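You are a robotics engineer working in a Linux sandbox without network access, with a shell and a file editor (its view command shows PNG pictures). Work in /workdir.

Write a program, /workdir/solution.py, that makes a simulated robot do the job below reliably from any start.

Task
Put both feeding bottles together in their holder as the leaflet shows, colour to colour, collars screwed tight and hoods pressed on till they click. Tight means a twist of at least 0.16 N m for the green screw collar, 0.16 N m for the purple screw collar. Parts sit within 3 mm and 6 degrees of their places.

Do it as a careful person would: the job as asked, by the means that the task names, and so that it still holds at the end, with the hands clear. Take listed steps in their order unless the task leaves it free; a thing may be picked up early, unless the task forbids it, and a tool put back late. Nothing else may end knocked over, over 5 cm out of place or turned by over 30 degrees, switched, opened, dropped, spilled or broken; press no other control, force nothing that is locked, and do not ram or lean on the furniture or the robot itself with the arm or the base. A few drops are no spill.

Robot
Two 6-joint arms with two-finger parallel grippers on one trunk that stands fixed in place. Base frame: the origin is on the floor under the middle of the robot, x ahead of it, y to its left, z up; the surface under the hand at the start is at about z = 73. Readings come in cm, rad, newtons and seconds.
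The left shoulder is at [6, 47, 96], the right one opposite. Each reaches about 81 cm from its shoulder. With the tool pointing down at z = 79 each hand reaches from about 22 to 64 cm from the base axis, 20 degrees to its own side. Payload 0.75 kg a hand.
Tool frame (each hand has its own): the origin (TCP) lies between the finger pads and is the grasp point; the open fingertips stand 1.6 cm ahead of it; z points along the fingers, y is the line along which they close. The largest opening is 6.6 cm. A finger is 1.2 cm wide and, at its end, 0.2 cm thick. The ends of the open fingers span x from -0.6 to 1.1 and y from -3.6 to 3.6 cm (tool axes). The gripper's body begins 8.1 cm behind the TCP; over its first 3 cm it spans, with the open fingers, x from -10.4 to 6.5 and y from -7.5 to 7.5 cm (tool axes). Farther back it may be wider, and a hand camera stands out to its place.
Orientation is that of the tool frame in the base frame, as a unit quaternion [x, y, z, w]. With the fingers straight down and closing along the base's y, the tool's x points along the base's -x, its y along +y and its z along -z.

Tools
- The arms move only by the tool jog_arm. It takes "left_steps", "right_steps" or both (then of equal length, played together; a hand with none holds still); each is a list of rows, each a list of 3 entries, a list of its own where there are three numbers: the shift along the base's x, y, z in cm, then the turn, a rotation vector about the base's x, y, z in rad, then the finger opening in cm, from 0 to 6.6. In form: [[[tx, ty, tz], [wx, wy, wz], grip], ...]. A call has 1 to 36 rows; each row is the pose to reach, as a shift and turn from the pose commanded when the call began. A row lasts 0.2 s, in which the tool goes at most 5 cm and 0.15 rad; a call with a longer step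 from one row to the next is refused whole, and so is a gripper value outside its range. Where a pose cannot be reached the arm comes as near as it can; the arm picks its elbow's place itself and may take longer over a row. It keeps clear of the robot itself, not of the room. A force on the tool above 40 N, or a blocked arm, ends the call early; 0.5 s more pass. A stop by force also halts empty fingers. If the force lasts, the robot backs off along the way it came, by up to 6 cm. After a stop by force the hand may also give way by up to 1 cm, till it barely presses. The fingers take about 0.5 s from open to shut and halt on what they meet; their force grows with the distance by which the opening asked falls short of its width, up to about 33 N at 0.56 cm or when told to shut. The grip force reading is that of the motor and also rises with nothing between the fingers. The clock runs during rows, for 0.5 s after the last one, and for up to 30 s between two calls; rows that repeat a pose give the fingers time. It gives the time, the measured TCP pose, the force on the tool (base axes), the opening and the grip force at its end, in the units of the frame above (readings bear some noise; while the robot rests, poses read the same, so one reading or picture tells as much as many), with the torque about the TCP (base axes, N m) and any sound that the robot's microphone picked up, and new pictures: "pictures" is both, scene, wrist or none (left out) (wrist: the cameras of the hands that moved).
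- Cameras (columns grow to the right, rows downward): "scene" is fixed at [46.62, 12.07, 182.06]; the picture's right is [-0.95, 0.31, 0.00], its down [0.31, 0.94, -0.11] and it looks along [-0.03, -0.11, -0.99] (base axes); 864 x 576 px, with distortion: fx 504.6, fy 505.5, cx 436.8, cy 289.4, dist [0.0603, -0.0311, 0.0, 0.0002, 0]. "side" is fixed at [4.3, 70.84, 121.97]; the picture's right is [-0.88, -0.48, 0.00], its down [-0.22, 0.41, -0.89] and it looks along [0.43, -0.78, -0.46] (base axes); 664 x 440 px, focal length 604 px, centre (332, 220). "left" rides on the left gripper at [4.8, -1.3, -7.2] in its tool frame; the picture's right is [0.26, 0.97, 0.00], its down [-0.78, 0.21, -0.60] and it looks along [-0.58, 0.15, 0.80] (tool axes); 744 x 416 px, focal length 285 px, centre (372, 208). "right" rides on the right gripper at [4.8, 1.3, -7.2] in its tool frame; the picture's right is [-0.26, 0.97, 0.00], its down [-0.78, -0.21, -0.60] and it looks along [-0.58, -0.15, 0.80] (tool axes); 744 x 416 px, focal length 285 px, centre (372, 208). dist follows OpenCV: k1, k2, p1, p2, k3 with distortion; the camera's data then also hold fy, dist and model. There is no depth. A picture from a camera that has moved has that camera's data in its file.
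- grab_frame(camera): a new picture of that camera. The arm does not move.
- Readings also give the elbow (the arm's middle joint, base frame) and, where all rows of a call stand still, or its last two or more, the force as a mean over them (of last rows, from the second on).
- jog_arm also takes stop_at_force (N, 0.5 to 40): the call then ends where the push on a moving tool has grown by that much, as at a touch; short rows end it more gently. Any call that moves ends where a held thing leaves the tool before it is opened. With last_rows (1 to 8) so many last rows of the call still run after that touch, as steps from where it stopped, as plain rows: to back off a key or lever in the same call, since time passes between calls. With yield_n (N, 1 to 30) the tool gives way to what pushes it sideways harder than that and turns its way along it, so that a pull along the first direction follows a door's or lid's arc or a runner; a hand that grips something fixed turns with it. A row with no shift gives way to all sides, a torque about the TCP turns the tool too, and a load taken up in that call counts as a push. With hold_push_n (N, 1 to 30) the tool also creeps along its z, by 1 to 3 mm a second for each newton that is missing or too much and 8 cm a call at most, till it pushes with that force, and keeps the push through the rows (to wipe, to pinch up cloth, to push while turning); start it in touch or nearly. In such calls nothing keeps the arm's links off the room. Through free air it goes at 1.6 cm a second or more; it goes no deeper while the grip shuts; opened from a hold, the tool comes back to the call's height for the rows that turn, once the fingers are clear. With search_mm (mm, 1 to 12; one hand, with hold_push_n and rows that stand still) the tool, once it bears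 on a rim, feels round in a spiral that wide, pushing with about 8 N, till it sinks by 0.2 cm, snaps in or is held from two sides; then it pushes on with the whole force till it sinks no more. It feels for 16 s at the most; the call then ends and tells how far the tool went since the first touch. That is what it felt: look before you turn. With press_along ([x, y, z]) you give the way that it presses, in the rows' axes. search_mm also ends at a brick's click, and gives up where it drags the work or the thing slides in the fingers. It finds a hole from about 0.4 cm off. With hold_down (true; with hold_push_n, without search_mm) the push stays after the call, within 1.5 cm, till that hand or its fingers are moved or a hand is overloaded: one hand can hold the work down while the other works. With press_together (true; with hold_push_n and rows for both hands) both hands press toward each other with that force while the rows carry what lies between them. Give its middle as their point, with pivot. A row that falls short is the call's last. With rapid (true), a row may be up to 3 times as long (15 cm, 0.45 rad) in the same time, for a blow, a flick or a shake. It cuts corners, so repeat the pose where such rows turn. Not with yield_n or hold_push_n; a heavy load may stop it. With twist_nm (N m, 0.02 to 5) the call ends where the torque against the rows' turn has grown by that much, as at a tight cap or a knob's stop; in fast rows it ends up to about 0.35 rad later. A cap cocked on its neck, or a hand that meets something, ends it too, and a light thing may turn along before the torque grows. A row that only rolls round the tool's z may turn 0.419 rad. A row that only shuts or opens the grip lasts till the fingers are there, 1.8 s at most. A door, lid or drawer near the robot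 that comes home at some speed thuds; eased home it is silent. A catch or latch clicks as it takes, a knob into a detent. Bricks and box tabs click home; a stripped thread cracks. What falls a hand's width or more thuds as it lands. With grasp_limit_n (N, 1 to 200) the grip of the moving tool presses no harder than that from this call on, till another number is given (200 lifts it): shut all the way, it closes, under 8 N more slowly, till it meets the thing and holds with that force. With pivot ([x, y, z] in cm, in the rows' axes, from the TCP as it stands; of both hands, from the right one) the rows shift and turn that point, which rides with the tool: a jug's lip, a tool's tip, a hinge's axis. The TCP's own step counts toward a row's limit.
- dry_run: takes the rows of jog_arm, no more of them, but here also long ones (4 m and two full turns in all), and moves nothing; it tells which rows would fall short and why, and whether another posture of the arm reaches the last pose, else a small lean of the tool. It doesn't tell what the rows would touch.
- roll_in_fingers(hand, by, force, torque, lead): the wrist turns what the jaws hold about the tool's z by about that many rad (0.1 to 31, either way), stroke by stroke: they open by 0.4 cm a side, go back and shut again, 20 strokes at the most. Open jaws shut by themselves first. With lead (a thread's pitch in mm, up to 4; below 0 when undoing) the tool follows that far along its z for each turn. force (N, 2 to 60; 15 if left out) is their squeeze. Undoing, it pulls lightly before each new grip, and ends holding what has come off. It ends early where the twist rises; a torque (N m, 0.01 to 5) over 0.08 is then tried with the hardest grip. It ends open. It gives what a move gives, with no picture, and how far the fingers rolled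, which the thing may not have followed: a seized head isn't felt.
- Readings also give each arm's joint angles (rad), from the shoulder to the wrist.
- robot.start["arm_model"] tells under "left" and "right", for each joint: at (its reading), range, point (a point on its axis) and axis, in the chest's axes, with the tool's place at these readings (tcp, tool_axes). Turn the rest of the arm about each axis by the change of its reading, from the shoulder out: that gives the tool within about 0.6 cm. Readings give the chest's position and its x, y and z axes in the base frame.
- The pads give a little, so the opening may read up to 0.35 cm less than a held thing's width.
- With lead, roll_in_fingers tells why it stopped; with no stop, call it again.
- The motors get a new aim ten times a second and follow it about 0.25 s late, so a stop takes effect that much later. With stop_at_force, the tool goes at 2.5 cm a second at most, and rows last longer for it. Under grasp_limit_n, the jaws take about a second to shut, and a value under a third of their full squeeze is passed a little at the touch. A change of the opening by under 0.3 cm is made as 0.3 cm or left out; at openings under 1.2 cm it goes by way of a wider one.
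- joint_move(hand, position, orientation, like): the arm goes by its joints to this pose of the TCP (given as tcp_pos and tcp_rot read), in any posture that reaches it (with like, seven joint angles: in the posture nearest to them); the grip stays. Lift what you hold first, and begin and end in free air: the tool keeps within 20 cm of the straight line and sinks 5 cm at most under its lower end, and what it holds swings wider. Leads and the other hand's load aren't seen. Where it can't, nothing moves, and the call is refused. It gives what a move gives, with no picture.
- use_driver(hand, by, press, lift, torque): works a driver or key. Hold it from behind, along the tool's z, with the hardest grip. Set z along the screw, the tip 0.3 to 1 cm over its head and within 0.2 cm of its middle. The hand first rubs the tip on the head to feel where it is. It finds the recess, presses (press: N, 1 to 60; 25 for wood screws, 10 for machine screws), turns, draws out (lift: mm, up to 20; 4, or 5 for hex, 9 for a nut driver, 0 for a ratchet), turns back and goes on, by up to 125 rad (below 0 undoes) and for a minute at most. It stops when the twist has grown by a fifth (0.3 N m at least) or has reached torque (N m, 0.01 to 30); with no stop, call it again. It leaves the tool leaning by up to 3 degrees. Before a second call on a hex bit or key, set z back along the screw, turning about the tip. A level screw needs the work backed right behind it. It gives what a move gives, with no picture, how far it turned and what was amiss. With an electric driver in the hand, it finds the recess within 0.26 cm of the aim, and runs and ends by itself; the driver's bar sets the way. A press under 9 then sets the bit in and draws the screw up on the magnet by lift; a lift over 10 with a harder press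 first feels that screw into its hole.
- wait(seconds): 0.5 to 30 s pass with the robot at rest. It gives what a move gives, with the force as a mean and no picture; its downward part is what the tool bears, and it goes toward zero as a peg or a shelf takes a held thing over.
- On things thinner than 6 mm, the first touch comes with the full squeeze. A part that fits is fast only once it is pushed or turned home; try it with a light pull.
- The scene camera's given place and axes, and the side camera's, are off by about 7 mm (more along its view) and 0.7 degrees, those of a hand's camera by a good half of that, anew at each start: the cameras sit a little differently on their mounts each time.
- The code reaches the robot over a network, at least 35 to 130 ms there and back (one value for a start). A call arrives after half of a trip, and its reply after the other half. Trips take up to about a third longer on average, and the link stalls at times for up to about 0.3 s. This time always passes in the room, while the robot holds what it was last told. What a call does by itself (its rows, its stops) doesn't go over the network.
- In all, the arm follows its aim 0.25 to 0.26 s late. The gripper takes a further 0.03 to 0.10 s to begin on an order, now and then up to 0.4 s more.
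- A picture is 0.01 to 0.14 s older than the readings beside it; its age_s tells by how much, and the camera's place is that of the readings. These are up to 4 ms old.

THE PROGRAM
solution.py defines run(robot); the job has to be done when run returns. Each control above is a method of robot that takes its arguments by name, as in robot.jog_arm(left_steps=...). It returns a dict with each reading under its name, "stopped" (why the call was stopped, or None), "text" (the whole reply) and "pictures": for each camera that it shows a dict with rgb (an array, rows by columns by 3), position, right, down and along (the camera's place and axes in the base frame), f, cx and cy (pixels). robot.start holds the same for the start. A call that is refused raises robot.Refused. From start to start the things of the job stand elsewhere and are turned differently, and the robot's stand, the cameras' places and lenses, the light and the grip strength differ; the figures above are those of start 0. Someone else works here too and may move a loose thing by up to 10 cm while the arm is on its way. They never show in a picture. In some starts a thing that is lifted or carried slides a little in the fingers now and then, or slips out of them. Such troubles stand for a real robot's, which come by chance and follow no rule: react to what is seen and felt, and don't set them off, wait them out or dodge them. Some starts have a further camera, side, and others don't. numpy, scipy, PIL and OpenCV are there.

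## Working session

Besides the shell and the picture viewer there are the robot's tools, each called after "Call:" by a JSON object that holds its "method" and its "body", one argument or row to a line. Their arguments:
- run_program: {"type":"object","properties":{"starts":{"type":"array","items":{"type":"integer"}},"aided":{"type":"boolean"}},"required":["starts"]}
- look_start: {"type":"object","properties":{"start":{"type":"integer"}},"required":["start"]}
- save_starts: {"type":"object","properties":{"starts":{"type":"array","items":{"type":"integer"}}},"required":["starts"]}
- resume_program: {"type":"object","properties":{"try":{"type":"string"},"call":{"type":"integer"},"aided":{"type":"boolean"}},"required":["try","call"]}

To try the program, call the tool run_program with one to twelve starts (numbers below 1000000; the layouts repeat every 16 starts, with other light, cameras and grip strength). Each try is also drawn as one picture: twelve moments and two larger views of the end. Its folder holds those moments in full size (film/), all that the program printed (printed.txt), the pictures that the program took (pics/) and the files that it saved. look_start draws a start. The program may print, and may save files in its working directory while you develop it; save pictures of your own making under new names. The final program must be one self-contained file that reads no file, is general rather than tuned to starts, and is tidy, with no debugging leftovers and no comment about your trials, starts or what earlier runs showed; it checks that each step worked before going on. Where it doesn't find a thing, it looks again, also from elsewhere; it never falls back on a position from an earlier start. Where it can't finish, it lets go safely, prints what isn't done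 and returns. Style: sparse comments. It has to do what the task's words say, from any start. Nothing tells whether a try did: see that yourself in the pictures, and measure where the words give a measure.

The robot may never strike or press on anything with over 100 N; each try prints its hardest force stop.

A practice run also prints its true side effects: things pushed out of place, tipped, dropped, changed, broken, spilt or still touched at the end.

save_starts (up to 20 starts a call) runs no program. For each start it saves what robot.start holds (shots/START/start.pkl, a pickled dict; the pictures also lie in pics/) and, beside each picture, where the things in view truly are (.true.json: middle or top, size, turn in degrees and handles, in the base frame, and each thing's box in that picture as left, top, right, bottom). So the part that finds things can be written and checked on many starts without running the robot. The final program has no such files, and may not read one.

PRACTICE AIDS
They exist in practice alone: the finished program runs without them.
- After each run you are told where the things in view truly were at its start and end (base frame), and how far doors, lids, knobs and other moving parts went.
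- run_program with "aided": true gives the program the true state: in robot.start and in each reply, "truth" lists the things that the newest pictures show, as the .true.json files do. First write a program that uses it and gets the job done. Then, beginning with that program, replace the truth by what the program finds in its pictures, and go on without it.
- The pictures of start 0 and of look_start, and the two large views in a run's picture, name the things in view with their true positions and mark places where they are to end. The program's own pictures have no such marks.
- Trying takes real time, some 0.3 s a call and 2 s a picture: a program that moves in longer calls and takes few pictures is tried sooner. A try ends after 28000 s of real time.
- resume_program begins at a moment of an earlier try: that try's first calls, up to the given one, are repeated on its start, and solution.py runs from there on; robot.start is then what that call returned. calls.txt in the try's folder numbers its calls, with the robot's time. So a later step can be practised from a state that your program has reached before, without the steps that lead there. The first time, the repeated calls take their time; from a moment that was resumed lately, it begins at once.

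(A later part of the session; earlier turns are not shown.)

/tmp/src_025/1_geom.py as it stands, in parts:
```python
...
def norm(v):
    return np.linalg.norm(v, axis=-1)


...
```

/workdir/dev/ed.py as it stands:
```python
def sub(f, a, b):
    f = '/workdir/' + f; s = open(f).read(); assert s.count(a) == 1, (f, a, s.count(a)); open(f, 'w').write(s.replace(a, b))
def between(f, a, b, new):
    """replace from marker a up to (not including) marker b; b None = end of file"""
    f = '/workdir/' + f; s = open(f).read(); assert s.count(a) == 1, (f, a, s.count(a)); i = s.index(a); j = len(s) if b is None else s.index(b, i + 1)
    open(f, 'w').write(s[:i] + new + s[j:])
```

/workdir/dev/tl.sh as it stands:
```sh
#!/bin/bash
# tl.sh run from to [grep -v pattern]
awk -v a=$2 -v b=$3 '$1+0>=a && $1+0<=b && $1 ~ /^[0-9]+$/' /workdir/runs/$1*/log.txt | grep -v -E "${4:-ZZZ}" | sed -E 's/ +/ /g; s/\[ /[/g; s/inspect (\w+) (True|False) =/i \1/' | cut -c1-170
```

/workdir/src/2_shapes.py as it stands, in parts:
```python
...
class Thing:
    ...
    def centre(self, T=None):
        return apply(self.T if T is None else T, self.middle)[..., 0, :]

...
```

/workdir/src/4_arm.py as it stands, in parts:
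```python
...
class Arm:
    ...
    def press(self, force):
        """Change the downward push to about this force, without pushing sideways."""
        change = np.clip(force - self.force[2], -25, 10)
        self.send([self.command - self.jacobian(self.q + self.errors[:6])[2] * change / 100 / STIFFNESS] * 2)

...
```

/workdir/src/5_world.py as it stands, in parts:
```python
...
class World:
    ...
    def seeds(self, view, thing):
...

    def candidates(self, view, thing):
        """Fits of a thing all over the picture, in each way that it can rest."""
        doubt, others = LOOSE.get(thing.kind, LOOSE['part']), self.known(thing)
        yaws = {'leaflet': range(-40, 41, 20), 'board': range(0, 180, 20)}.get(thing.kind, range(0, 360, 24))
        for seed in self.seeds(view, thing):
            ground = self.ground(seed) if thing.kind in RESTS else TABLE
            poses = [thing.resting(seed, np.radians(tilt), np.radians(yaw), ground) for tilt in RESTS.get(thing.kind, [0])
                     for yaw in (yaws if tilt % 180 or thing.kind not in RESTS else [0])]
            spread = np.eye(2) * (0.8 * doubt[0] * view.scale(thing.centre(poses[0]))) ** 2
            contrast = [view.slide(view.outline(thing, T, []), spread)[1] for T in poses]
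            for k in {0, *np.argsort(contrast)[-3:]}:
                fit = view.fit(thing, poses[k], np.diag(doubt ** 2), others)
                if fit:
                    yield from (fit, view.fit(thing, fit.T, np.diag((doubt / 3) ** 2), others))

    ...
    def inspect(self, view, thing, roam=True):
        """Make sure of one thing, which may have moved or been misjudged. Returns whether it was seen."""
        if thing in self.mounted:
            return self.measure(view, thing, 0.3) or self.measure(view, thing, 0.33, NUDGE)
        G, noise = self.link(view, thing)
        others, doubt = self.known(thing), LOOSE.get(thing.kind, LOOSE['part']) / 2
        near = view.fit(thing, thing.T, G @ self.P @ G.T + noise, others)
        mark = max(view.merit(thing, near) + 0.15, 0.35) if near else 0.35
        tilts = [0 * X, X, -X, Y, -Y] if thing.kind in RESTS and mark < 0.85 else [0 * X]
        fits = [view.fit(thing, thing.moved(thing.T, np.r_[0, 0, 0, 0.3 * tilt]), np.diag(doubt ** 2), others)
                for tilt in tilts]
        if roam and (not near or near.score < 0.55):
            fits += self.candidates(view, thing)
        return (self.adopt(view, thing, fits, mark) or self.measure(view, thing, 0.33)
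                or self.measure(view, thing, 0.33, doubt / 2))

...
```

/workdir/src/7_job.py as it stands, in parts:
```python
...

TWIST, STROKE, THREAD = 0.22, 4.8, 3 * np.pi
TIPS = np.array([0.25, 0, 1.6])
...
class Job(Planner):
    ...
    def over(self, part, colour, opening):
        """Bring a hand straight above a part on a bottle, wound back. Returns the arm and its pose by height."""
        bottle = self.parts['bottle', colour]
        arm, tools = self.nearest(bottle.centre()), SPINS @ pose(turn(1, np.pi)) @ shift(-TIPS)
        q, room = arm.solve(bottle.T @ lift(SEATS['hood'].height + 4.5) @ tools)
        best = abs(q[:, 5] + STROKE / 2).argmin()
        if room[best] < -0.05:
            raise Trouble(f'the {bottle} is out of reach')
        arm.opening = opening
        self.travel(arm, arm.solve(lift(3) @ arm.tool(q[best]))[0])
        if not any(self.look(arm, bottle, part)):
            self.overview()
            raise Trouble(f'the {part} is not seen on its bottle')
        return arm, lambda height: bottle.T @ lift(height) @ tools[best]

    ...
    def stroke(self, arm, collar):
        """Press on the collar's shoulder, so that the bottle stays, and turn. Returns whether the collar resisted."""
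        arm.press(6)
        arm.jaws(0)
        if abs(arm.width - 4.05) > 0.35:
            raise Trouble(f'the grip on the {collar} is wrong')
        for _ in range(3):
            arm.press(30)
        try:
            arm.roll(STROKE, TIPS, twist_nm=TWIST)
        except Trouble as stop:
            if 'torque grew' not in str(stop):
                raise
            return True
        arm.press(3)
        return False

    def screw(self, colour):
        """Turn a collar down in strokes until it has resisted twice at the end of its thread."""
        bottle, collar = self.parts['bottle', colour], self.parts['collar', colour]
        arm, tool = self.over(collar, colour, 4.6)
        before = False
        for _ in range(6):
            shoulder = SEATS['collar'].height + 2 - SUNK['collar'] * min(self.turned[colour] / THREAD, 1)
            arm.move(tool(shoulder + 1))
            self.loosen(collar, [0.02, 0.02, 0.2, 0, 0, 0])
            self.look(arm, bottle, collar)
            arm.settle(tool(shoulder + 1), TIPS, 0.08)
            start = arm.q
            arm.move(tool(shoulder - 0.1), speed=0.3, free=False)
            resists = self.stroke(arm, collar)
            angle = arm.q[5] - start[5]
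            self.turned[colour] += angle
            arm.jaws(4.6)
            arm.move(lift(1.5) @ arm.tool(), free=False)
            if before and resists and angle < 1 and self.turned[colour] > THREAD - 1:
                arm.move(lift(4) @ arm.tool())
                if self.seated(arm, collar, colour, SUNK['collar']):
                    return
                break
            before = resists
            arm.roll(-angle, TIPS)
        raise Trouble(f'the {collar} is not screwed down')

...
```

```bash
cd /workdir; python3 dev/sum.py 029 30; dev/tl.sh 029_start4 200 215
```

```text
== 029_start1 screwed [538, 538] snaps 2 domes 1 
  220 ADOPT atea 0.4cm 17deg | 323 > find gcol | 702 END cpu 92.668055818 robot time 1114.5 
== 029_start2 screwed [545, 538] snaps 2 domes 0 
  393 !green collar is not screwed down | 409 !grip on green collar is wrong | 645 END cpu 85.939186332 robot time 1014.1 
== 029_start3 screwed [544, 535] snaps 2 domes 0 
  54 STOPPED stopped in row 29 (right hand): held thing left tool [-0.01, -0.02, | 54 !right arm stopped: stopped in row 29 (right hand): held thing left tool | 55 > find whol | 416 !grip on green collar is wrong | 692 END cpu 81.526882968 robot time 1084.4 
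== 029_start4 screwed [545, 545] snaps 2 domes 0 
  98 ADOPT atea 1.9cm 138deg | 187 ADOPT pbot 1.2cm 6deg | 208 ADOPT atea 38.4cm 13deg | 324 > find atea | 691 !purple collar is not screwed down | 863 END cpu 103.210010217 robot time 1286.1 
== 029_start5 screwed [None, None] snaps 0 domes 0 Stopped because the blue vent is not to be found. Not done: vent of the purple bottle, teat of the green bottle, teat of the purple bottle, collar of the green bottle, collar of the purple bottle, hoo
  234 > find bven | 282 !blue vent is not to be found | 286 > find bven | 334 !blue vent is not to be found | 338 > find bven | 386 !blue vent is not to be found | 390 > find bven | 438 !blue vent is not to be found | 442 > find bven | 490 !blue vent is not to be found | 494 > find bven | 542 !blue vent is not to be found | 546 > find bven | 594 !blue vent is not to be found | 598 > find bven | 646 !blue vent is not to be found | 650 > find bven | 698 !blue vent is not to be found | 699 END cpu 120.436006188 robot time 1231.6 ...
== 029_start6 screwed [547, 534] snaps 2 domes 0 
  668 END cpu 80.459122123 robot time 1031.5 
200 move R = miss [0.81 1.14 2.77 0.2 -0.42 0.18] F1
200 < sink R 2.25 = True 
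201 pic201 R bboa89 atea40
201 i whol True 0.71/0.30 tw[-0.57 -0.53 -0.21] at [45.25 -9.23 73.03] tilt 0.1 true [45.4, -9.0, 74.7] 0 err [-1.56 -2.28 0.76]
201 i pbot True 0.40/0.86 tw[0.82 -1.94 0.21] at [47.9 -13.57 74.35] tilt 2.1 true [47.8, -13.0, 79.8] 3 err [0.05 -3.98 -0.55]
201 misfit pbot = (0.20 0.21 0.03) 
201 > let_go R
202 jaws R 6.60 = w6.59 at [47.71 -13.94 82.18] F[-1.7 -0.7 1.2] M[0.02 0.03 -0.05] q5 1.62 lag -3
203 move R = miss [-0.65 0.59 2.17 0.25 -0.35 0.17] F-2
203 > seated R pbot purple
204 pic204 R bboa74 bven65 pcol72 atea63
204 i whol True 0.70/0.48 tw[-0.75 -0.68 0.56] at [45.24 -9.24 73.03] tilt 0.1 true [45.4, -9.0, 74.8] 0 err [-1.66 -2.32 -0.22]
204 i pbot True 0.47/0.93 tw[-3.67 -1.48 -1.57] at [47.49 -13.57 74.27] tilt 0.4 true [47.6, -13.2, 79.5] 0 err [-1.41 -3.5 1.7 ]
205 travel R = [51.64 -17.03 88.53] q[0.4 0.72 1.14 0.54 1.25 1.66] miss [-1. 1.86 -0.31 1.58 -0.36 -1.79]
206 pic206 R bboa68 bven73 pcol54 atea37
206 i whol True 0.74/0.50 tw[-0.49 -0.45 0.6 ] at [45.23 -9.24 73.03] tilt 0.1 true [45.4, -9.0, 74.8] 0 err [-1.73 -2.34 -0.2 ]
206 i pbot True 0.50/0.85 tw[-0.74 0.33 -1.96] at [47.46 -13.54 74.22] tilt 0.2 true [47.6, -13.2, 79.5] 0 err [-1.6 -3.37 1.24]
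206 misfit pbot = (0.19 0.08 0.00) 
206 misfit pbot = (0.20 0.01 0.00) 
206 < seated R pbot purple = True 
206 > place vent green
206 > arrived bven green
206 misfit bven = (27.09 -3.95 0.01) 
206 < arrived bven green = False 
207 travel R = [23.84 -47.55 104.87] q[0. -0.68 2.2 -0. 1.5 0.01] miss [0.93 -30.7 -3.95 -0.32 0.4 7.96]
208 pic208 None whol77 bboa94 bboa89 wlea99 gbot!25 pbot!29 bven85 bven85 gcol63 pcol58 ghoo84 phoo59 atea!25
208 inspect gbot = True 0.40/0.90 tw[-0.55 -0.62 5.78] at [42.82 -5.18 74.14] tilt 0.1 true [43.1, -4.7, 79.5] 0 err [-2.87 -4.75 0.36]
208 inspect pbot = True 0.31/0.74 tw[0.03 0.87 6.02] at [47.42 -13.55 74.15] tilt 0.0 true [47.6, -13.2, 79.5] 0 err [-1.8 -3.47 0.52]
208 ADOPT atea mark 0.48 [5.34 38. 0.93 12.91 3.03 -1.19]
208 inspect atea = True at [46.75 16.6 73.9 ] tilt 14.3 true [46.8, 17.0, 75.8] 0 err [0.61 -8.83 0.4 ]
208 > pick bven gbot
208 plan bven gbot = plan(1.7 L tip7.8 lean25 goal[42.82 -5.18 77.74] tilt0) 
209 travel L = [57.28 17.43 87.93] q[-0.52 0.64 1.29 0.01 0.77 0.02] miss [-0.01 29.21 1.87 0.54 3.66 2.33]
210 pic210 L bboa91 wlea!26
210 i bven True 0.67/0.83 tw[0.49 -0.21 -0.63] at [60.39 15.7 73.77] tilt 0.7 true [60.5, 16.1, 78.2] 0 err [-1.62 -3.88 -0.31]
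210 plan bven gbot = plan(1.2 L tip7.8 lean25 goal[42.82 -5.18 77.74] tilt0) 
211 travel L = [57.56 17.29 89.64] q[-0.52 0.61 1.27 0.01 0.79 0.02] miss [-1.65 -1.09 6.98 6.38 -4.48 -4.3 ]
212 pic212 L bboa73 wlea46
212 i bven True 0.66/0.83 tw[0.15 0. 0.14] at [60.3 15.73 73.78] tilt 0.1 true [60.5, 16.1, 78.2] 0 err [-2.01 -3.67 -0.18]
212 plan bven gbot = plan(1.2 L tip7.8 lean25 goal[42.82 -5.18 77.74] tilt0) 
212 settle L = miss [-0.74 0.8 -1.43 0.26 -0.1 0.03] F-3
213 move L = miss [0.71 -0.3 1.28 -0.28 -0.38 0.17] F1
214 pic214 L bboa86 wlea34
214 i bven True 0.57/0.82 tw[0.45 -0.21 -0.46] at [60.3 15.73 73.79] tilt 0.0 true [60.5, 16.1, 78.2] 0 err [-2.01 -3.67 -0.13]
214 settle L 0.10 = miss [0.89 0. 1.22 -0.25 -0.4 0.22] F1
215 move L = miss [-1.03 0.7 -0.41 -0.26 0.18 0.09] F0
215 settle L 0.13 = miss [-1.03 0.7 -0.41 -0.26 0.18 0.09] F0
```

```bash
cd /workdir; grep -n -E "screw|roll|STOPPED|jaws" runs/029_start2/log.txt | sed -E 's/ +/ /g' | awk '/> screw/{f=1} f' | cut -c1-190 | head -70
```

```text
535:307 > screw green
550:318 jaws R 0 = w4.01 at [38.33 -2.54 87.98] F[-0.1 -0.1 6. ] M[-0.2 -0.13 -0.04] q5 -2.45 lag 2
554:322 roll R 4.80 = w4.03 at [38.53 -2.63 87.66] F[ 0. 1. 28.5] M[ 0.15 -0.07 0.09] q5 2.34 lag 8
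556:324 jaws R 4.60 = w4.62 at [38.52 -2.63 87.73] F[ 0.2 -0.2 -0.4] M[0. 0.02 0.02] q5 2.34 lag 5
558:326 roll R -4.78 = w4.62 at [38.78 -2.54 89.63] F[4.5 6. 0.4] M[-0.04 0. -0.03] q5 -2.42 lag -6
566:331 jaws R 0 = w4.03 at [38.26 -2.47 87.68] F[-0.8 -1.9 7.8] M[ 0.08 -0.09 0.05] q5 -2.45 lag 2
570:335 roll R 4.80 = w4.03 at [38.55 -2.64 87.44] F[-0.9 1. 30. ] M[ 0.12 -0.23 0.07] q5 2.34 lag 11
572:337 jaws R 4.60 = w4.64 at [38.57 -2.83 87.51] F[-3.4 -4.1 -0.5] M[ 0.04 -0.04 0.05] q5 2.34 lag 3
574:339 roll R -4.78 = w4.64 at [38.69 -2.61 89.51] F[ 3.9 3.9 -0.2] M[ 0.01 0.01 -0.02] q5 -2.42 lag -9
582:344 jaws R 0 = w4.01 at [38.29 -2.47 87.48] F[1.5 2.1 7.4] M[-0.33 -0.01 -0.02] q5 -2.44 lag -1
586:348 STOPPED stopped in row 18 (right hand): the torque grew by the amount asked; the commanded pose is now the measured one [0.02, 0.01, 0.03] [0.05, 0.06, -0.06]
587:349 jaws R 4.60 = w4.62 at [38.44 -2.24 87.5 ] F[-2. -1.8 0.8] M[ 0.03 0. -0.01] q5 -0.16 lag -1
589:351 roll R -2.28 = w4.62 at [38.35 -2.52 89.15] F[ 3.8 4.6 -0.1] M[-0.07 0.01 -0.01] q5 -2.43 lag -9
597:357 jaws R 0 = w4.03 at [38.17 -2.47 87.47] F[-2.3 -3. 7.3] M[-0.16 -0.1 0.02] q5 -2.44 lag 5
601:361 STOPPED stopped in row 28 (right hand): the torque grew by the amount asked; the commanded pose is now the measured one [0.02, 0.02, -0.04] [0.11, -0.07, -0.11]
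602:362 jaws R 4.60 = w4.64 at [38.68 -2.39 87.5 ] F[-1. -1.6 -0.4] M[ 0.06 0. -0.03] q5 1.07 lag 4
604:364 roll R -3.52 = w4.64 at [38.41 -2.31 89.02] F[ 4.5 5.4 -0.1] M[-0.06 0.01 -0.01] q5 -2.44 lag -1
612:369 jaws R 0 = w4.03 at [38.2 -2.45 87.46] F[-2.8 -3.8 6.8] M[-0.1 -0.13 0. ] q5 -2.45 lag 9
616:373 STOPPED stopped in row 17 (right hand): the torque grew by the amount asked; the commanded pose is now the measured one [0.01, 0.01, 0.01] [0.08, -0.05, -0.07]
617:374 jaws R 4.60 = w4.64 at [38.42 -2.17 87.48] F[-1. -2.9 0.4] M[-0.01 0. -0.03] q5 -0.42 lag 4
619:376 roll R -2.03 = w4.64 at [38.23 -2.44 89.08] F[ 1.4 0.8 -0.9] M[ 0.02 -0.02 -0.07] q5 -2.44 lag -2
627:386 jaws R 0 = w4.03 at [38.14 -2.37 87.52] F[0.8 0.1 4.2] M[-0.04 0.01 0. ] q5 -2.44 lag 8
631:390 STOPPED stopped in row 18 (right hand): the torque grew by the amount asked; the commanded pose is now the measured one [-0.02, 0.01, 0.01] [0.06, 0.0, -0.06]
632:391 jaws R 4.60 = w4.64 at [38.47 -2.16 87.48] F[-1.3 -2. 0.1] M[ 0.04 0.04 -0.03] q5 -0.13 lag 13
634:393 roll R -2.31 = w4.64 at [38.27 -2.41 89.1 ] F[ 3.3 4.3 -0.5] M[-0.01 0. -0.04] q5 -2.44 lag 13
635:393 TROUBLE the green collar is not screwed down
637:394 jaws R 6.60 = w6.59 at [38.22 -2.51 89.15] F[ 1.6 1.2 -0.3] M[ 0.03 -0.02 0.03] q5 -2.45 lag 18
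639:395 > screw green
653:409 jaws R 0 = w2.69 at [38.46 -2.28 88.14] F[3.3 3.8 5.6] M[-0.06 0.05 0.01] q5 -2.44 lag 18
656:410 jaws R 6.60 = w6.59 at [38.3 -2.33 88.07] F[-0.9 -1.4 0. ] M[ 0. -0.05 -0.01] q5 -2.44 lag 19
658:411 > screw green
672:424 jaws R 0 = w4.03 at [38.11 -2.42 87.57] F[-4.5 -6.1 -0.1] M[ 0.04 -0.04 0. ] q5 -2.44 lag 17
676:428 STOPPED stopped in row 4 (right hand): the torque grew by the amount asked; the commanded pose is now the measured one [-0.02, -0.01, 0.03] [0.01, 0.0, -0.08]
677:429 jaws R 4.60 = w4.64 at [38.19 -2.36 87.46] F[-0.3 -1.5 -0.5] M[ 0. -0.02 0. ] q5 -2.04 lag 19
679:431 roll R -0.40 = w4.64 at [38.19 -2.47 88.99] F[ 1.4 2.1 -0.6] M[ 0.03 -0.01 -0.04] q5 -2.43 lag 15
687:438 jaws R 0 = w4.03 at [38.19 -2.38 87.48] F[1.6 0.9 9.2] M[-0.06 0.01 0.04] q5 -2.44 lag 16
691:442 STOPPED stopped in row 23 (right hand): the torque grew by the amount asked; the commanded pose is now the measured one [-0.02, -0.01, -0.03] [0.03, -0.02, -0.08]
692:443 jaws R 4.60 = w4.64 at [38.61 -2.29 87.48] F[-2.8 -1.8 -0.2] M[ 0. -0.05 -0.02] q5 0.34 lag 23
694:445 roll R -2.77 = w4.64 at [38.36 -2.39 89.22] F[ 3.2 2.6 -1.1] M[ 0. -0.03 -0.03] q5 -2.43 lag 24
702:451 jaws R 0 = w4.03 at [38.31 -2.37 87.53] F[1.3 0.9 6.4] M[-0.16 0.03 0.09] q5 -2.44 lag 38
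706:455 STOPPED stopped in row 12 (right hand): the torque grew by the amount asked; the commanded pose is now the measured one [0.01, -0.01, -0.01] [0.03, 0.0, -0.12]
707:456 jaws R 4.60 = w4.64 at [38.31 -2.27 87.49] F[-0.9 0.6 -0.4] M[-0.01 0.01 -0.05] q5 -1.04 lag 37
709:458 roll R -1.41 = w4.64 at [38.26 -2.46 89.17] F[ 1.8 2.4 -0.4] M[ 0.04 -0.05 0.01] q5 -2.44 lag 27
717:469 jaws R 0 = w3.99 at [38.31 -2.53 87.5 ] F[ 0.2 -0.5 7. ] M[-0.22 -0.08 -0.05] q5 -2.44 lag 39
721:473 STOPPED stopped in row 3 (right hand): the torque grew by the amount asked; the commanded pose is now the measured one [-0.02, 0.04, -0.04] [-0.02, 0.0, -0.07]
722:474 jaws R 4.60 = w4.6 at [38.31 -2.49 87.46] F[-1.7 -0.4 -0.6] M[ 0.03 0.02 -0.03] q5 -2.15 lag 41
759:494 jaws R 0 200 = w4.83 at [ 48.39 -39.22 75.61] F[0.7 0.2 2.7] M[0.09 0.03 0.04] q5 0.96 lag 45
797:517 jaws R 6.60 = w6.59 at [ 38.35 -11.83 85.73] F[-0.1 0.8 0.5] M[-0.05 0.04 -0.01] q5 0.32 lag 39
810:521 > screw purple
824:529 jaws R 0 = w4.01 at [ 37.99 -11.86 87.99] F[1.2 0.4 4.5] M[-0.13 0. -0.02] q5 -2.29 lag 42
828:533 roll R 4.80 = w4.03 at [ 38.15 -12.05 87.69] F[ 1. 0.3 29.7] M[0.04 0. 0.07] q5 2.49 lag 56
830:535 jaws R 4.60 = w4.62 at [ 38.19 -12.1 87.76] F[ 2.8 3.1 -0.4] M[-0.02 0.06 0.04] q5 2.50 lag 48
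832:537 roll R -4.78 = w4.62 at [ 38.22 -11.47 89.8 ] F[ 2.6 3. -0.7] M[ 0.03 0.01 -0.03] q5 -2.26 lag 34
840:542 jaws R 0 = w3.99 at [ 37.84 -11.91 87.77] F[-1.8 -0.7 4.4] M[0.07 0.03 0.05] q5 -2.29 lag 43
844:546 STOPPED stopped in row 36 (right hand): the torque grew by the amount asked; the commanded pose is now the measured one [0.02, 0.01, 0.0] [-0.01, -0.08, -0.09]
845:547 jaws R 4.60 = w4.6 at [ 38.3 -12.33 87.54] F[ 0.3 0.3 -0.4] M[-0.01 0.08 0.04] q5 2.34 lag 44
847:549 roll R -4.61 = w4.6 at [ 38.28 -12.01 89.42] F[ 1.4 1.3 -0.6] M[ 0.05 -0.04 -0.04] q5 -2.27 lag 41
855:556 jaws R 0 = w4.01 at [ 37.76 -11.98 87.52] F[ 0.1 -1.2 3.1] M[0.01 0.03 0.05] q5 -2.29 lag 49
859:560 STOPPED stopped in row 3 (right hand): the torque grew by the amount asked; the commanded pose is now the measured one [0.0, -0.03, 0.0] [0.05, -0.06, -0.09]
860:561 jaws R 4.60 = w4.62 at [ 37.78 -11.89 87.51] F[1. 0.4 0. ] M[-0.04 -0.01 -0.04] q5 -2.24 lag 57
893:576 jaws L 0 200 = w4.79 at [42.33 36.04 75.14] F[-2.4 0.9 2.9] M[-0.01 -0.11 -0.04] q5 2.22 lag -1
929:595 jaws L 6.60 = w6.57 at [38.51 -2.65 88.41] F[ 3. -3.9 -1.4] M[ 0.06 0. -0.03] q5 0.10 lag 1
966:612 jaws R 0 200 = w4.83 at [ 37.59 -44.49 75.45] F[-0.5 -0.3 1.2] M[-0.03 0. 0. ] q5 -0.21 lag 48
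1011:640 jaws R 6.60 = w6.57 at [ 37.86 -11.37 87.96] F[ 3.4 2.8 -1.1] M[ 0. 0.07 -0.01] q5 -1.13 lag 44
```

```bash
cd /workdir; dev/tl.sh 029_start2 393 426; echo; dev/tl.sh 029_start3 400 418; grep -h "roll . 4.80" runs/029*/log.txt | sed -E 's/.*M\[/M[/' | tr -s ' ' | cut -c1-22 | tr '\n' ';'
```

```text
393 roll R -2.31 = w4.64 at [38.27 -2.41 89.1 ] F[3.3 4.3 -0.5] M[-0.01 0. -0.04] q5 -2.44 lag 13
393 TROUBLE the green collar is not screwed down
393 > recover 
394 jaws R 6.60 = w6.59 at [38.22 -2.51 89.15] F[1.6 1.2 -0.3] M[0.03 -0.02 0.03] q5 -2.45 lag 18
395 move R = miss [-2.39 -2.87 -2.53 -0.18 0.21 -0.01] F-0
395 > screw green
395 > over gcol green 4.60
396 travel R = [38.34 -2.14 95. ] q[0.92 0.78 0.73 0.07 1.67 -2.45] miss [0.31 5.46 -9.34 0.35 -10.37 -9.71]
397 pic397 R whol72 bboa93 pbot38
397 i gbot True 0.60/0.26 tw[0.22 -0.25 0.43] at [38.37 -2.4 74.12] tilt 0.0 true [38.0, -2.1, 79.5] 0 err [3.76 -3.01 0.15]
397 i gcol True 0.76/0.92 tw[-0.1 -0.27 -0.86] at [38.36 -2.41 83.8 ] tilt 0.1 true [38.0, -2.1, 85.0] 0 err [3.54 -3.13 1.22]
397 < over gcol green 4.60 = (R ) 
398 move R = miss [1.73 3.12 0.48 0.39 -0.2 -0.01] F2
399 pic399 R whol72 bboa99 pbot48
399 i gbot True 0.76/0.28 tw[-0.06 -0.28 -0.27] at [38.37 -2.41 74.11] tilt 0.0 true [38.0, -2.1, 79.5] 0 err [3.77 -3.04 0.14]
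399 i gcol True 0.59/0.73 tw[0.27 -0.19 -0.38] at [38.37 -2.42 83.73] tilt 0.1 true [38.0, -2.1, 85.0] 0 err [3.64 -3.23 0.58]
406 settle R 0.08 = miss [0.18 0.47 0.65 -0.44 0.25 -0.12] F-1
407 move R = miss [2.42 3.18 8.02 0.64 -0.59 -0.01] F2
408 press R 6 = w4.6 at [38.34 -2.18 88. ] F[3.6 4.5 4.2] M[-0.19 -0.04 -0.02] q5 -2.44 lag 18
409 jaws R 0 = w2.69 at [38.46 -2.28 88.14] F[3.3 3.8 5.6] M[-0.06 0.05 0.01] q5 -2.44 lag 18
409 TROUBLE the grip on the green collar is wrong
409 > recover 
410 jaws R 6.60 = w6.59 at [38.3 -2.33 88.07] F[-0.9 -1.4 0. ] M[0. -0.05 -0.01] q5 -2.44 lag 19
411 move R = miss [-0.39 -1.11 3.9 0.35 -0.32 -0.01] F-3
411 > screw green
411 > over gcol green 4.60
412 travel R = [38.17 -2.45 95.31] q[0.92 0.76 0.75 0.07 1.67 -2.44] miss [0.04 -8.51 5.81 -1.18 -5.94 1.08]
413 pic413 R whol69 bboa88 pbot43
413 i gbot True 0.49/0.25 tw[0.27 -0.18 0.38] at [38.38 -2.41 74.11] tilt 0.0 true [38.0, -2.1, 79.5] 0 err [3.79 -3.05 0.14]
413 i gcol True 0.71/0.93 tw[-0.07 -0.27 -0.3 ] at [38.36 -2.43 83.73] tilt 0.1 true [38.0, -2.1, 85.0] 0 err [3.63 -3.31 0.52]
413 < over gcol green 4.60 = (R ) 
414 move R = miss [1.83 3.99 1.09 0.41 -0.2 0.33] F2
415 pic415 R whol68 bboa99 pbot43
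415 i gbot True 0.71/0.29 tw[-0.06 -0.31 -0.19] at [38.38 -2.41 74.11] tilt 0.0 true [38.0, -2.1, 79.5] 0 err [3.79 -3.09 0.13]
415 i gcol True 0.51/0.74 tw[0.12 -0.03 0.42] at [38.37 -2.43 83.75] tilt 0.1 true [38.0, -2.1, 85.0] 0 err [3.67 -3.33 0.78]
421 settle R 0.08 = miss [0.09 -0.47 0.03 -0.53 0.03 -0.02] F-0
422 move R = miss [0.36 0.5 2.5 0.06 -0.41 0.21] F10
423 press R 6 = w4.6 at [38.17 -2.28 87.49] F[2.1 3.1 3.1] M[-0.09 -0.02 -0.02] q5 -2.44 lag 16
424 jaws R 0 = w4.03 at [38.11 -2.42 87.57] F[-4.5 -6.1 -0.1] M[0.04 -0.04 0. ] q5 -2.44 lag 17
425 press R 30 = w4.03 at [38.11 -2.41 87.55] F[-2. -3.1 12.7] M[-0.07 0. 0. ] q5 -2.44 lag 18
426 press R 30 = w4.03 at [38.14 -2.49 87.44] F[-3. -6.5 23.1] M[-0.17 -0.21 -0.01] q5 -2.44 lag 18

400 press R 30 = w4.01 at [38.63 -1.24 87.9 ] F[0.4 1.9 20.2] M[-0.11 0.05 0.03] q5 -2.39 lag 4
401 press R 30 = w4.03 at [38.66 -1.28 87.87] F[-3.2 -3.3 27.3] M[0.08 -0.07 0.03] q5 -2.38 lag 4
402 press R 30 = w4.03 at [38.67 -1.28 87.86] F[-0.3 0.2 34.4] M[-0.29 0.06 0.03] q5 -2.38 lag 3
403 roll R 4.80 = w4.03 at [38.77 -1.41 87.62] F[-2.2 -1.9 28.9] M[0.13 0.27 0.05] q5 2.41 lag 0
404 press R 3 = w4.03 at [38.75 -1.42 87.67] F[-2.1 -0.5 2.9] M[0.15 0.1 -0.02] q5 2.42 lag -4
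405 jaws R 4.60 = w4.64 at [38.87 -1.4 87.72] F[2.5 5. 5.3] M[-0.03 0.22 0.03] q5 2.42 lag -6
406 move R = miss [1.15 0.39 2.06 0.89 -0.92 -0.09] F-2
407 roll R -4.80 = w4.63 at [39.33 -1.16 90.87] F[0.9 2.5 1.6] M[0.02 0.07 -0.06] q5 -2.38 lag -4
408 move R = miss [1.17 -1.41 -0.8 -0.37 0.3 -0.09] F-1
409 pic409 R whol69 bboa97 pbot56
409 i gbot True 0.65/0.35 tw[-0.23 0.34 0.35] at [38.78 -1.32 74.1 ] tilt 0.2 true [38.7, -1.6, 79.5] 0 err [0.97 2.81 0.02]
409 i gcol True 0.45/0.75 tw[0.73 0.45 -1.94] at [38.76 -1.31 83.9 ] tilt 0.1 true [38.7, -1.6, 85.2] 0 err [0.58 2.94 0.28]
413 settle R 0.08 = miss [-0.19 -0.14 1.47 0.24 0.15 0.04] F-1
414 move R = miss [-0.55 -0.7 2.26 -0.05 0.28 -0.03] F2
415 press R 6 = w4.63 at [38.52 -1.19 87.65] F[0.5 1.7 9.9] M[0.28 0.06 0.02] q5 -2.39 lag 1
416 jaws R 0 = w4.41 at [38.51 -1.19 87.66] F[2.1 2.3 10.8] M[0.07 0.09 0.01] q5 -2.39 lag 1
416 TROUBLE the grip on the green collar is wrong
416 > recover 
417 jaws R 6.60 = w6.59 at [38.54 -1.19 87.53] F[2.3 2. 9.3] M[0.28 0.1 0.01] q5 -2.39 lag 2
418 move R = miss [-0.55 -1.39 -0.75 0.04 -0.33 0.11] F-0
418 > screw green
418 > over gcol green 4.60
M[0.13 0.01 0.06] q5 2;M[-0.06 -0.17 0.28] q5;M[0.11 0.14 0.1 ] q5 2;M[ 0.15 -0.07 0.09] q5;M[ 0.12 -0.23 0.07] q5;M[0.04 0. 0.07] q5 2.4;M[0.13 0.27 0.05] q5 2;M[0.18 0.4 0.02] q5 2.;M[ 0.07 -0.12 0.02] q5;M[ 0.14 -0.02 0.07] q5;M[-0.05 0. 0.1 ] q5 2.;M[ 0.18 -0.01 0.11] q5;M[-0.01 0.05 0.12] q5 ;M[0.13 0.08 0.07] q5 2;M[0.01 0.31 0.09] q5 2;
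```

```bash
cd /workdir; PYTHONPATH=dev python3 - <<'E'
from ed import *
sub('src/7_job.py', "TWIST, STROKE, THREAD = 0.22, 4.8, 3 * np.pi", "TWIST, WOUND, STROKE, THREAD = 0.19, -2.65, 4.9, 3 * np.pi")
sub('src/7_job.py', "best = abs(q[:, 5] + STROKE / 2).argmin()", "best = abs(q[:, 5] - WOUND).argmin()")
sub('src/7_job.py', """        arm.press(3)
        return False
""", """        resists = arm.moment[2] > TWIST + 0.07
        arm.press(3)
        return resists
""")
sub('src/7_job.py', "if before and resists and angle < 1 and self.turned[colour] > THREAD - 1:", "if before and resists and self.turned[colour] > THREAD - 1:")
sub('src/5_world.py', "            fits += self.candidates(view, thing)\n", "            fits += self.candidates(view, thing, within=15)\n")
sub('src/5_world.py', "def candidates(self, view, thing):", "def candidates(self, view, thing, within=None):")
sub('src/5_world.py', "        for seed in self.seeds(view, thing):\n", "        for seed in self.seeds(view, thing):\n            if within and norm((seed - thing.centre())[:2]) > within:\n                continue\n")
E
cat dev/build.sh; dev/build.sh debug; cat dev/t_first.py; timeout 500 python3 dev/t_first.py 029 2>&1 | tail -20 | cut -c1-250
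```

```text
#!/bin/bash
cd /workdir; cat src/[0-9]*.py > solution.py
[ "$1" = debug ] && cat dev/debug.py >> solution.py
python3 -m py_compile solution.py && rm -rf __pycache__ && wc -l solution.py
1683 solution.py
"""first scene search on the saved first pictures of runs"""
exec(open('/workdir/dev/replay.py').read())
import gc, os
KEY = {'holder': 'holder', 'bottle': 'banded', 'vent': 'vent', 'teat': 'amber', 'collar': 'collar', 'hood': 'hood', 'board': 'board', 'leaflet': 'leaflet'}
ims = []
for d in sum((sorted(glob.glob(f'/workdir/runs/{r}*')) for r in sys.argv[1:]), []):
    gc.collect(); name = d.split('/')[-1]; cache_ = f'/workdir/runs/{name}/first.pkl'
    if not os.path.exists(cache_):
        if os.path.exists(d + '/snaps.pkl'): s = snaps(name)[0]; pic, truth = {**s['picture'], 'rgb': cv2.imdecode(s['picture']['rgb'], 1)}, s['truth']
        else: r = next(x[2] for x in pickle.load(open(d + '/log.pkl', 'rb')) if x[0] == 'scene'); pic, truth = r['pictures']['scene'], r.get('truth')
        pickle.dump((pic, truth), open(cache_, 'wb'))
    pic, truth = pickle.load(open(cache_, 'rb')); w = Job(Stub); v = w.open(pic, None); w.map_table(v); out = []
    for t in w.things: w.search(v, t)
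    for t in w.things:
        c = [x for x in truth or [] if KEY[t.kind] in x['name'] and (t.colour not in SETS or t.colour in x['name'])]
        if t.T is None: out.append(f'{t} MISSING'); continue
        if not c: continue
        m = apply(t.T, Z * (t.pieces[0].shape.high / 2 if t.kind in RESTS else 0))[0] if t.kind != 'leaflet' else t.centre()
        x = min(c, key=lambda x: norm((x['centre'] - m)[:2])); e = norm((x['centre'] - m)[:2]); dt = abs(np.degrees(tilt_of(t.T)) - x['tilt'])
        if (e > 3.5 or dt > 25) and not (t.kind == 'board' and len(c) < 2): out.append(f'{t} off {e:.1f} cm {dt:.0f} deg')
    print(name, '; '.join(out), flush=True)
    ims.append(cv2.resize(overlay(v, [v.outline(o, o.T, []) for o in w.known()], 1), (360, 240), interpolation=cv2.INTER_AREA)); cv2.putText(ims[-1], name, (2, 12), 0, .45, (0, 255, 255))
while len(ims) % 4: ims.append(ims[0] * 0)
cv2.imwrite('/tmp/a.png', np.vstack([np.hstack(ims[i:i + 4]) for i in range(0, len(ims), 4)]))
029_start1 
029_start2 
029_start3 
029_start4 
029_start5 
029_start6 
```

Call:
{"method": "run_program", "body": {
  "starts": [21,7,8,10,11,12,13,14],
  "aided": true
}}

```text
start 21: the program ran to its end; ended at 862 s after 551 calls; force stops 0; side effects: none; picture: runs/030_start21/film.png
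truly, at the start (base frame, cm): twin bottle holder middle [53.1, -10.4, 74.8], turned 118.0 degrees; green banded bottle middle [59.9, 23.7, 79.2], turned -141.0 degrees; blue vent tube middle [56.8, 32.7, 77.4], turned 110.0 degrees; amber teat middle [50.1, 30.8, 75.8], turned 162.0 degrees; purple banded bottle middle [61.0, -44.9, 79.2], turned 136.0 degrees; blue vent tube middle [39.4, -25.9, 77.4], turned 104.0 degrees; amber teat middle [53.5, -30.7, 75.8], turned 96.0 degrees; green screw collar middle [46.1, 19.0, 75.1], turned 2.0 degrees; green teat hood middle [63.6, 33.7, 75.6], turned 81.0 degrees; purple screw collar middle [51.8, -45.3, 75.1], turned -70.0 degrees; purple teat hood middle [70.5, -39.9, 75.1], turned -157.0 degrees; purple bottle board middle [54.5, -36.0, 74.9], turned -90.0 degrees
truly, at the end (base frame, cm): twin bottle holder middle [42.8, -10.4, 74.8], turned -92.0 degrees; green banded bottle middle [43.0, -5.6, 79.5], turned 91.0 degrees; blue vent tube middle [42.9, -5.7, 82.1], turned 25.0 degrees; amber teat middle [42.9, -5.7, 87.2], turned -43.0 degrees; purple banded bottle middle [42.6, -15.3, 79.5], turned -178.0 degrees; blue vent tube middle [42.7, -15.2, 82.1], turned 92.0 degrees; amber teat middle [42.7, -15.2, 87.2], turned 86.0 degrees; green screw collar middle [43.0, -5.6, 85.0], turned 151.0 degrees; green teat hood middle [43.0, -5.6, 88.0], turned 18.0 degrees; purple screw collar middle [42.6, -15.3, 85.0], turned 131.0 degrees; purple teat hood middle [42.6, -15.3, 88.0], turned -114.0 degrees

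start 7: the program ran to its end; ended at 882 s after 568 calls; force stops 0; side effects: none; picture: runs/030_start7/film.png
truly, at the start (base frame, cm): twin bottle holder middle [50.6, -10.2, 74.8], turned -92.0 degrees; green banded bottle middle [58.1, 13.3, 79.2], turned -92.0 degrees; blue vent tube middle [38.4, 30.7, 77.4], turned 96.0 degrees; amber teat middle [54.3, 20.8, 75.8], turned 8.0 degrees; purple banded bottle middle [54.7, -49.2, 79.2], turned 85.0 degrees; blue vent tube middle [55.6, -31.4, 78.2], turned 40.0 degrees; amber teat middle [33.5, -26.5, 75.0], turned 142.0 degrees; green screw collar middle [37.1, 14.1, 74.8], turned -14.0 degrees; green teat hood middle [52.0, 31.1, 75.1], turned -134.0 degrees; purple screw collar middle [65.9, -45.6, 74.3], turned -141.0 degrees; purple teat hood middle [34.4, -37.1, 75.1], turned -41.0 degrees; purple bottle board middle [49.5, -41.0, 74.9], turned -90.0 degrees; green bottle board middle [49.3, 15.1, 74.9], turned -94.0 degrees
truly, at the end (base frame, cm): twin bottle holder middle [38.8, -6.8, 74.8], turned -92.0 degrees; green banded bottle middle [38.9, -2.0, 79.5], turned 105.0 degrees; blue vent tube middle [38.9, -2.0, 82.1], turned 129.0 degrees; amber teat middle [38.8, -1.9, 87.2], turned -165.0 degrees; purple banded bottle middle [38.6, -11.5, 79.5], turned 147.0 degrees; blue vent tube middle [38.6, -11.5, 82.1], turned 80.0 degrees; amber teat middle [38.6, -11.5, 87.2], turned 136.0 degrees; green screw collar middle [38.9, -2.0, 85.0], turned 138.0 degrees; green teat hood middle [38.9, -2.0, 88.0], turned 121.0 degrees; purple screw collar middle [38.6, -11.5, 85.0], turned 57.0 degrees; purple teat hood middle [38.6, -11.5, 88.0], turned -14.0 degrees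; purple bottle board middle [49.5, -41.0, 74.9], turned -90.0 degrees

start 8: the program ran to its end; ended at 2707 s after 1392 calls; force stops 0; side effects: none; picture: runs/030_start8/film.png
truly, at the start (base frame, cm): twin bottle holder middle [56.3, -10.1, 74.8], turned -148.0 degrees; green banded bottle middle [57.4, 33.3, 79.2], turned 12.0 degrees; blue vent tube middle [61.3, 23.3, 78.2], turned 43.0 degrees; amber teat middle [40.5, 18.4, 75.6], turned 97.0 degrees; purple banded bottle middle [71.7, -34.8, 78.4], turned 14.0 degrees; blue vent tube middle [58.2, -30.2, 78.2], turned -109.0 degrees; amber teat middle [53.2, -28.4, 75.8], turned -109.0 degrees; green screw collar middle [50.3, 19.8, 75.1], turned 69.0 degrees; green teat hood middle [48.2, 36.1, 75.7], turned -149.0 degrees; purple screw collar middle [39.8, -31.7, 75.1], turned 23.0 degrees; purple teat hood middle [46.1, -39.2, 75.9], turned -109.0 degrees; green bottle board middle [52.1, 24.8, 74.9], turned -91.0 degrees; purple bottle board middle [50.6, -33.9, 74.9], turned -109.0 degrees
truly, at the end (base frame, cm): twin bottle holder middle [47.2, -9.9, 74.8], turned -58.0 degrees; green banded bottle middle [44.7, -5.9, 79.5], turned -102.0 degrees; blue vent tube middle [44.8, -5.9, 82.1], turned -27.0 degrees; amber teat middle [44.8, -6.0, 87.2], turned -96.0 degrees; purple banded bottle middle [49.7, -14.0, 79.5], turned 91.0 degrees; blue vent tube middle [49.8, -14.0, 82.1], turned -107.0 degrees; amber teat middle [49.8, -13.9, 87.2], turned -98.0 degrees; green screw collar middle [44.7, -5.9, 85.0], turned 145.0 degrees; green teat hood middle [48.2, 36.1, 75.7], turned -149.0 degrees; purple screw collar middle [39.8, -31.7, 75.1], turned 23.0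 degrees; purple teat hood middle [46.1, -39.2, 75.9], turned -109.0 degrees; purple bottle board middle [50.6, -33.9, 74.9], turned -109.0 degrees
Stopped because there is no way to take the purple collar. Not done: collar of the purple bottle, hood of the green bottle, hood of the purple bottle

start 10: the program ran to its end; ended at 938 s after 590 calls; force stops 0; side effects: none; picture: runs/030_start10/film.png
truly, at the start (base frame, cm): twin bottle holder middle [44.6, -8.6, 74.8], turned 80.0 degrees; green banded bottle middle [50.7, 41.2, 78.4], turned 44.0 degrees; blue vent tube middle [50.1, 32.9, 78.2], turned -105.0 degrees; amber teat middle [37.9, 20.5, 75.8], turned -113.0 degrees; purple banded bottle middle [62.6, -39.4, 75.5], turned -83.0 degrees; blue vent tube middle [47.5, -23.4, 78.2], turned -25.0 degrees; amber teat middle [27.4, -22.4, 75.0], turned 155.0 degrees; green screw collar middle [37.8, 41.3, 74.3], turned -172.0 degrees; green teat hood middle [30.8, 27.1, 75.6], turned -96.0 degrees; purple screw collar middle [32.6, -35.4, 75.1], turned -161.0 degrees; purple teat hood middle [48.0, -35.4, 75.9], turned 132.0 degrees; purple bottle board middle [43.4, -31.3, 74.9], turned -88.0 degrees; green bottle board middle [43.5, 27.0, 74.9], turned -90.0 degrees
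truly, at the end (base frame, cm): twin bottle holder middle [38.4, -3.9, 74.8], turned -19.0 degrees; green banded bottle middle [34.0, -2.4, 79.5], turned -65.0 degrees; blue vent tube middle [34.0, -2.5, 82.1], turned 138.0 degrees; amber teat middle [34.0, -2.4, 87.2], turned 87.0 degrees; purple banded bottle middle [42.9, -5.5, 79.5], turned 28.0 degrees; blue vent tube middle [42.9, -5.4, 82.1], turned -18.0 degrees; amber teat middle [43.0, -5.4, 87.2], turned 67.0 degrees; green screw collar middle [34.0, -2.4, 85.0], turned 148.0 degrees; green teat hood middle [34.0, -2.4, 88.0], turned -13.0 degrees; purple screw collar middle [42.9, -5.5, 85.0], turned -46.0 degrees; purple teat hood middle [42.9, -5.5, 88.0], turned 146.0 degrees; purple bottle board middle [43.4, -31.3, 74.9], turned -88.0 degrees; green bottle board middle [43.5, 27.0, 74.9], turned -90.0 degrees

start 11: the program ran to its end; ended at 905 s after 580 calls; force stops 0; side effects: none; picture: runs/030_start11/film.png
truly, at the start (base frame, cm): twin bottle holder middle [40.8, -0.6, 74.8], turned 15.0 degrees; green banded bottle middle [43.7, 22.3, 79.2], turned 26.0 degrees; blue vent tube middle [38.6, 35.3, 78.2], turned -59.0 degrees; amber teat middle [36.0, 20.3, 75.4], turned 18.0 degrees; purple banded bottle middle [62.5, -41.4, 78.4], turned -130.0 degrees; blue vent tube middle [44.9, -23.0, 78.2], turned 61.0 degrees; amber teat middle [34.6, -21.8, 75.0], turned -27.0 degrees; green screw collar middle [46.3, 41.4, 74.3], turned 135.0 degrees; green teat hood middle [52.4, 30.8, 75.9], turned -169.0 degrees; purple screw collar middle [66.1, -26.7, 74.3], turned -135.0 degrees; purple teat hood middle [51.0, -32.9, 75.9], turned 60.0 degrees; green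 bottle board middle [48.5, 27.0, 74.9], turned -90.0 degrees
truly, at the end (base frame, cm): twin bottle holder middle [41.0, -2.2, 74.8], turned -55.0 degrees; green banded bottle middle [38.3, 1.7, 79.5], turned -4.0 degrees; blue vent tube middle [38.3, 1.6, 82.1], turned -95.0 degrees; amber teat middle [38.3, 1.6, 87.2], turned 163.0 degrees; purple banded bottle middle [43.9, -6.2, 79.5], turned -103.0 degrees; blue vent tube middle [43.8, -6.1, 82.1], turned 31.0 degrees; amber teat middle [43.8, -6.1, 87.2], turned -1.0 degrees; green screw collar middle [38.3, 1.7, 85.0], turned -162.0 degrees; green teat hood middle [38.3, 1.7, 88.0], turned 122.0 degrees; purple screw collar middle [43.9, -6.2, 85.0], turned 33.0 degrees; purple teat hood middle [43.9, -6.2, 88.0], turned 65.0 degrees; purple bottle board middle [49.5, -31.0, 74.9], turned -90.0 degrees; green bottle board middle [48.5, 27.0, 74.9], turned -90.0 degrees

start 12: the program ran to its end; ended at 933 s after 612 calls; force stops 0; side effects: none; picture: runs/030_start12/film.png
truly, at the start (base frame, cm): twin bottle holder middle [41.8, -1.7, 74.8], turned 9.0 degrees; green banded bottle middle [37.6, 22.2, 79.2], turned -117.0 degrees; blue vent tube middle [29.6, 25.9, 77.4], turned 124.0 degrees; amber teat middle [52.5, 16.0, 75.8], turned 110.0 degrees; purple banded bottle middle [61.4, -45.3, 78.4], turned 52.0 degrees; blue vent tube middle [50.5, -30.0, 78.2], turned -90.0 degrees; amber teat middle [32.8, -21.8, 75.0], turned 178.0 degrees; green screw collar middle [50.5, 37.0, 74.3], turned -168.0 degrees; green teat hood middle [30.0, 17.0, 75.1], turned 90.0 degrees; purple screw collar middle [32.5, -34.2, 74.8], turned -34.0 degrees; purple teat hood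 middle [45.2, -44.9, 75.9], turned 16.0 degrees; green bottle board middle [43.5, 22.0, 74.9], turned -90.0 degrees; purple bottle board middle [44.5, -36.0, 74.9], turned -90.0 degrees; feeding bottle leaflet middle [72.9, -2.5, 86.3], turned -88.0 degrees
truly, at the end (base frame, cm): twin bottle holder middle [39.0, -3.1, 74.8], turned -30.0 degrees; green banded bottle middle [34.8, -0.6, 79.5], turned -167.0 degrees; blue vent tube middle [34.8, -0.7, 82.1], turned 106.0 degrees; purple banded bottle middle [43.1, -5.6, 79.5], turned 106.0 degrees; blue vent tube middle [43.1, -5.7, 82.1], turned -49.0 degrees; amber teat middle [43.1, -5.7, 87.2], turned 125.0 degrees; green screw collar middle [34.8, -0.6, 85.0], turned -28.0 degrees; green teat hood middle [34.8, -0.6, 88.0], turned -116.0 degrees; purple screw collar middle [43.1, -5.6, 85.0], turned 43.0 degrees; purple teat hood middle [43.1, -5.6, 88.0], turned 74.0 degrees; purple bottle board middle [44.5, -36.0, 74.9], turned -90.0 degrees; green bottle board middle [43.5, 22.0, 74.9], turned -90.0 degrees

start 13: the program ran to its end; ended at 894 s after 591 calls; force stops 0; side effects: none; picture: runs/030_start13/film.png
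truly, at the start (base frame, cm): twin bottle holder middle [49.5, -4.4, 74.8], turned -114.0 degrees; green banded bottle middle [57.5, 36.7, 78.4], turned -176.0 degrees; blue vent tube middle [57.4, 24.0, 78.2], turned -141.0 degrees; amber teat middle [38.9, 15.2, 75.8], turned 121.0 degrees; purple banded bottle middle [61.5, -38.3, 79.2], turned 151.0 degrees; blue vent tube middle [34.5, -28.6, 77.4], turned 149.0 degrees; amber teat middle [61.9, -49.7, 75.0], turned -4.0 degrees; green screw collar middle [49.9, 28.2, 75.1], turned -52.0 degrees; green teat hood middle [39.0, 33.2, 75.6], turned -145.0 degrees; purple screw collar middle [55.1, -33.2, 75.1], turned 104.0 degrees; purple teat hood middle [34.1, -38.3, 75.1], turned 67.0 degrees; purple bottle board middle [55.2, -31.9, 74.9], turned -120.0 degrees; green bottle board middle [48.5, 22.0, 74.9], turned -90.0 degrees
truly, at the end (base frame, cm): twin bottle holder middle [40.7, 0.2, 74.8], turned -104.0 degrees; green banded bottle middle [41.8, 4.8, 79.5], turned 98.0 degrees; blue vent tube middle [41.7, 4.8, 82.1], turned 166.0 degrees; amber teat middle [41.7, 4.8, 87.2], turned 104.0 degrees; purple banded bottle middle [39.5, -4.4, 79.5], turned -162.0 degrees; blue vent tube middle [39.5, -4.4, 82.1], turned 131.0 degrees; amber teat middle [39.5, -4.4, 87.2], turned 60.0 degrees; green screw collar middle [41.8, 4.8, 85.0], turned 38.0 degrees; green teat hood middle [41.8, 4.8, 88.0], turned -39.0 degrees; purple screw collar middle [39.5, -4.4, 85.0], turned -13.0 degrees; purple teat hood middle [39.5, -4.4, 88.0], turned -142.0 degrees

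start 14: the program ran to its end; ended at 885 s after 577 calls; force stops 0; side effects: none; picture: runs/030_start14/film.png
truly, at the start (base frame, cm): twin bottle holder middle [44.6, -9.7, 74.8], turned -169.0 degrees; green banded bottle middle [55.0, 18.8, 79.2], turned -98.0 degrees; blue vent tube middle [41.2, 31.8, 77.4], turned 137.0 degrees; amber teat middle [53.9, 31.2, 75.0], turned -94.0 degrees; purple banded bottle middle [63.3, -42.5, 78.4], turned 154.0 degrees; blue vent tube middle [52.1, -55.7, 77.4], turned 48.0 degrees; amber teat middle [34.0, -30.2, 75.0], turned -51.0 degrees; green screw collar middle [56.4, 10.7, 75.1], turned -157.0 degrees; green teat hood middle [44.7, 14.4, 75.9], turned 51.0 degrees; purple screw collar middle [34.6, -42.2, 74.3], turned -113.0 degrees; purple teat hood middle [55.2, -44.7, 75.9], turned -153.0 degrees; green bottle board middle [48.4, 14.7, 74.9], turned -98.0 degrees; purple bottle board middle [49.5, -41.0, 74.9], turned -90.0 degrees
truly, at the end (base frame, cm): twin bottle holder middle [37.3, -6.5, 74.8], turned -89.0 degrees; green banded bottle middle [37.2, -1.8, 79.5], turned -165.0 degrees; blue vent tube middle [37.1, -1.8, 82.1], turned 155.0 degrees; amber teat middle [37.1, -1.8, 87.2], turned -115.0 degrees; purple banded bottle middle [37.3, -11.3, 79.5], turned -162.0 degrees; blue vent tube middle [37.2, -11.3, 82.1], turned 82.0 degrees; amber teat middle [37.3, -11.3, 87.2], turned -65.0 degrees; green screw collar middle [37.2, -1.8, 85.0], turned -40.0 degrees; green teat hood middle [37.2, -1.8, 88.0], turned 52.0 degrees; purple screw collar middle [37.3, -11.3, 85.0], turned 144.0 degrees; purple teat hood middle [37.3, -11.3, 88.0], turned -107.0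 degrees; purple bottle board middle [49.5, -41.0, 74.9], turned -90.0 degrees
```

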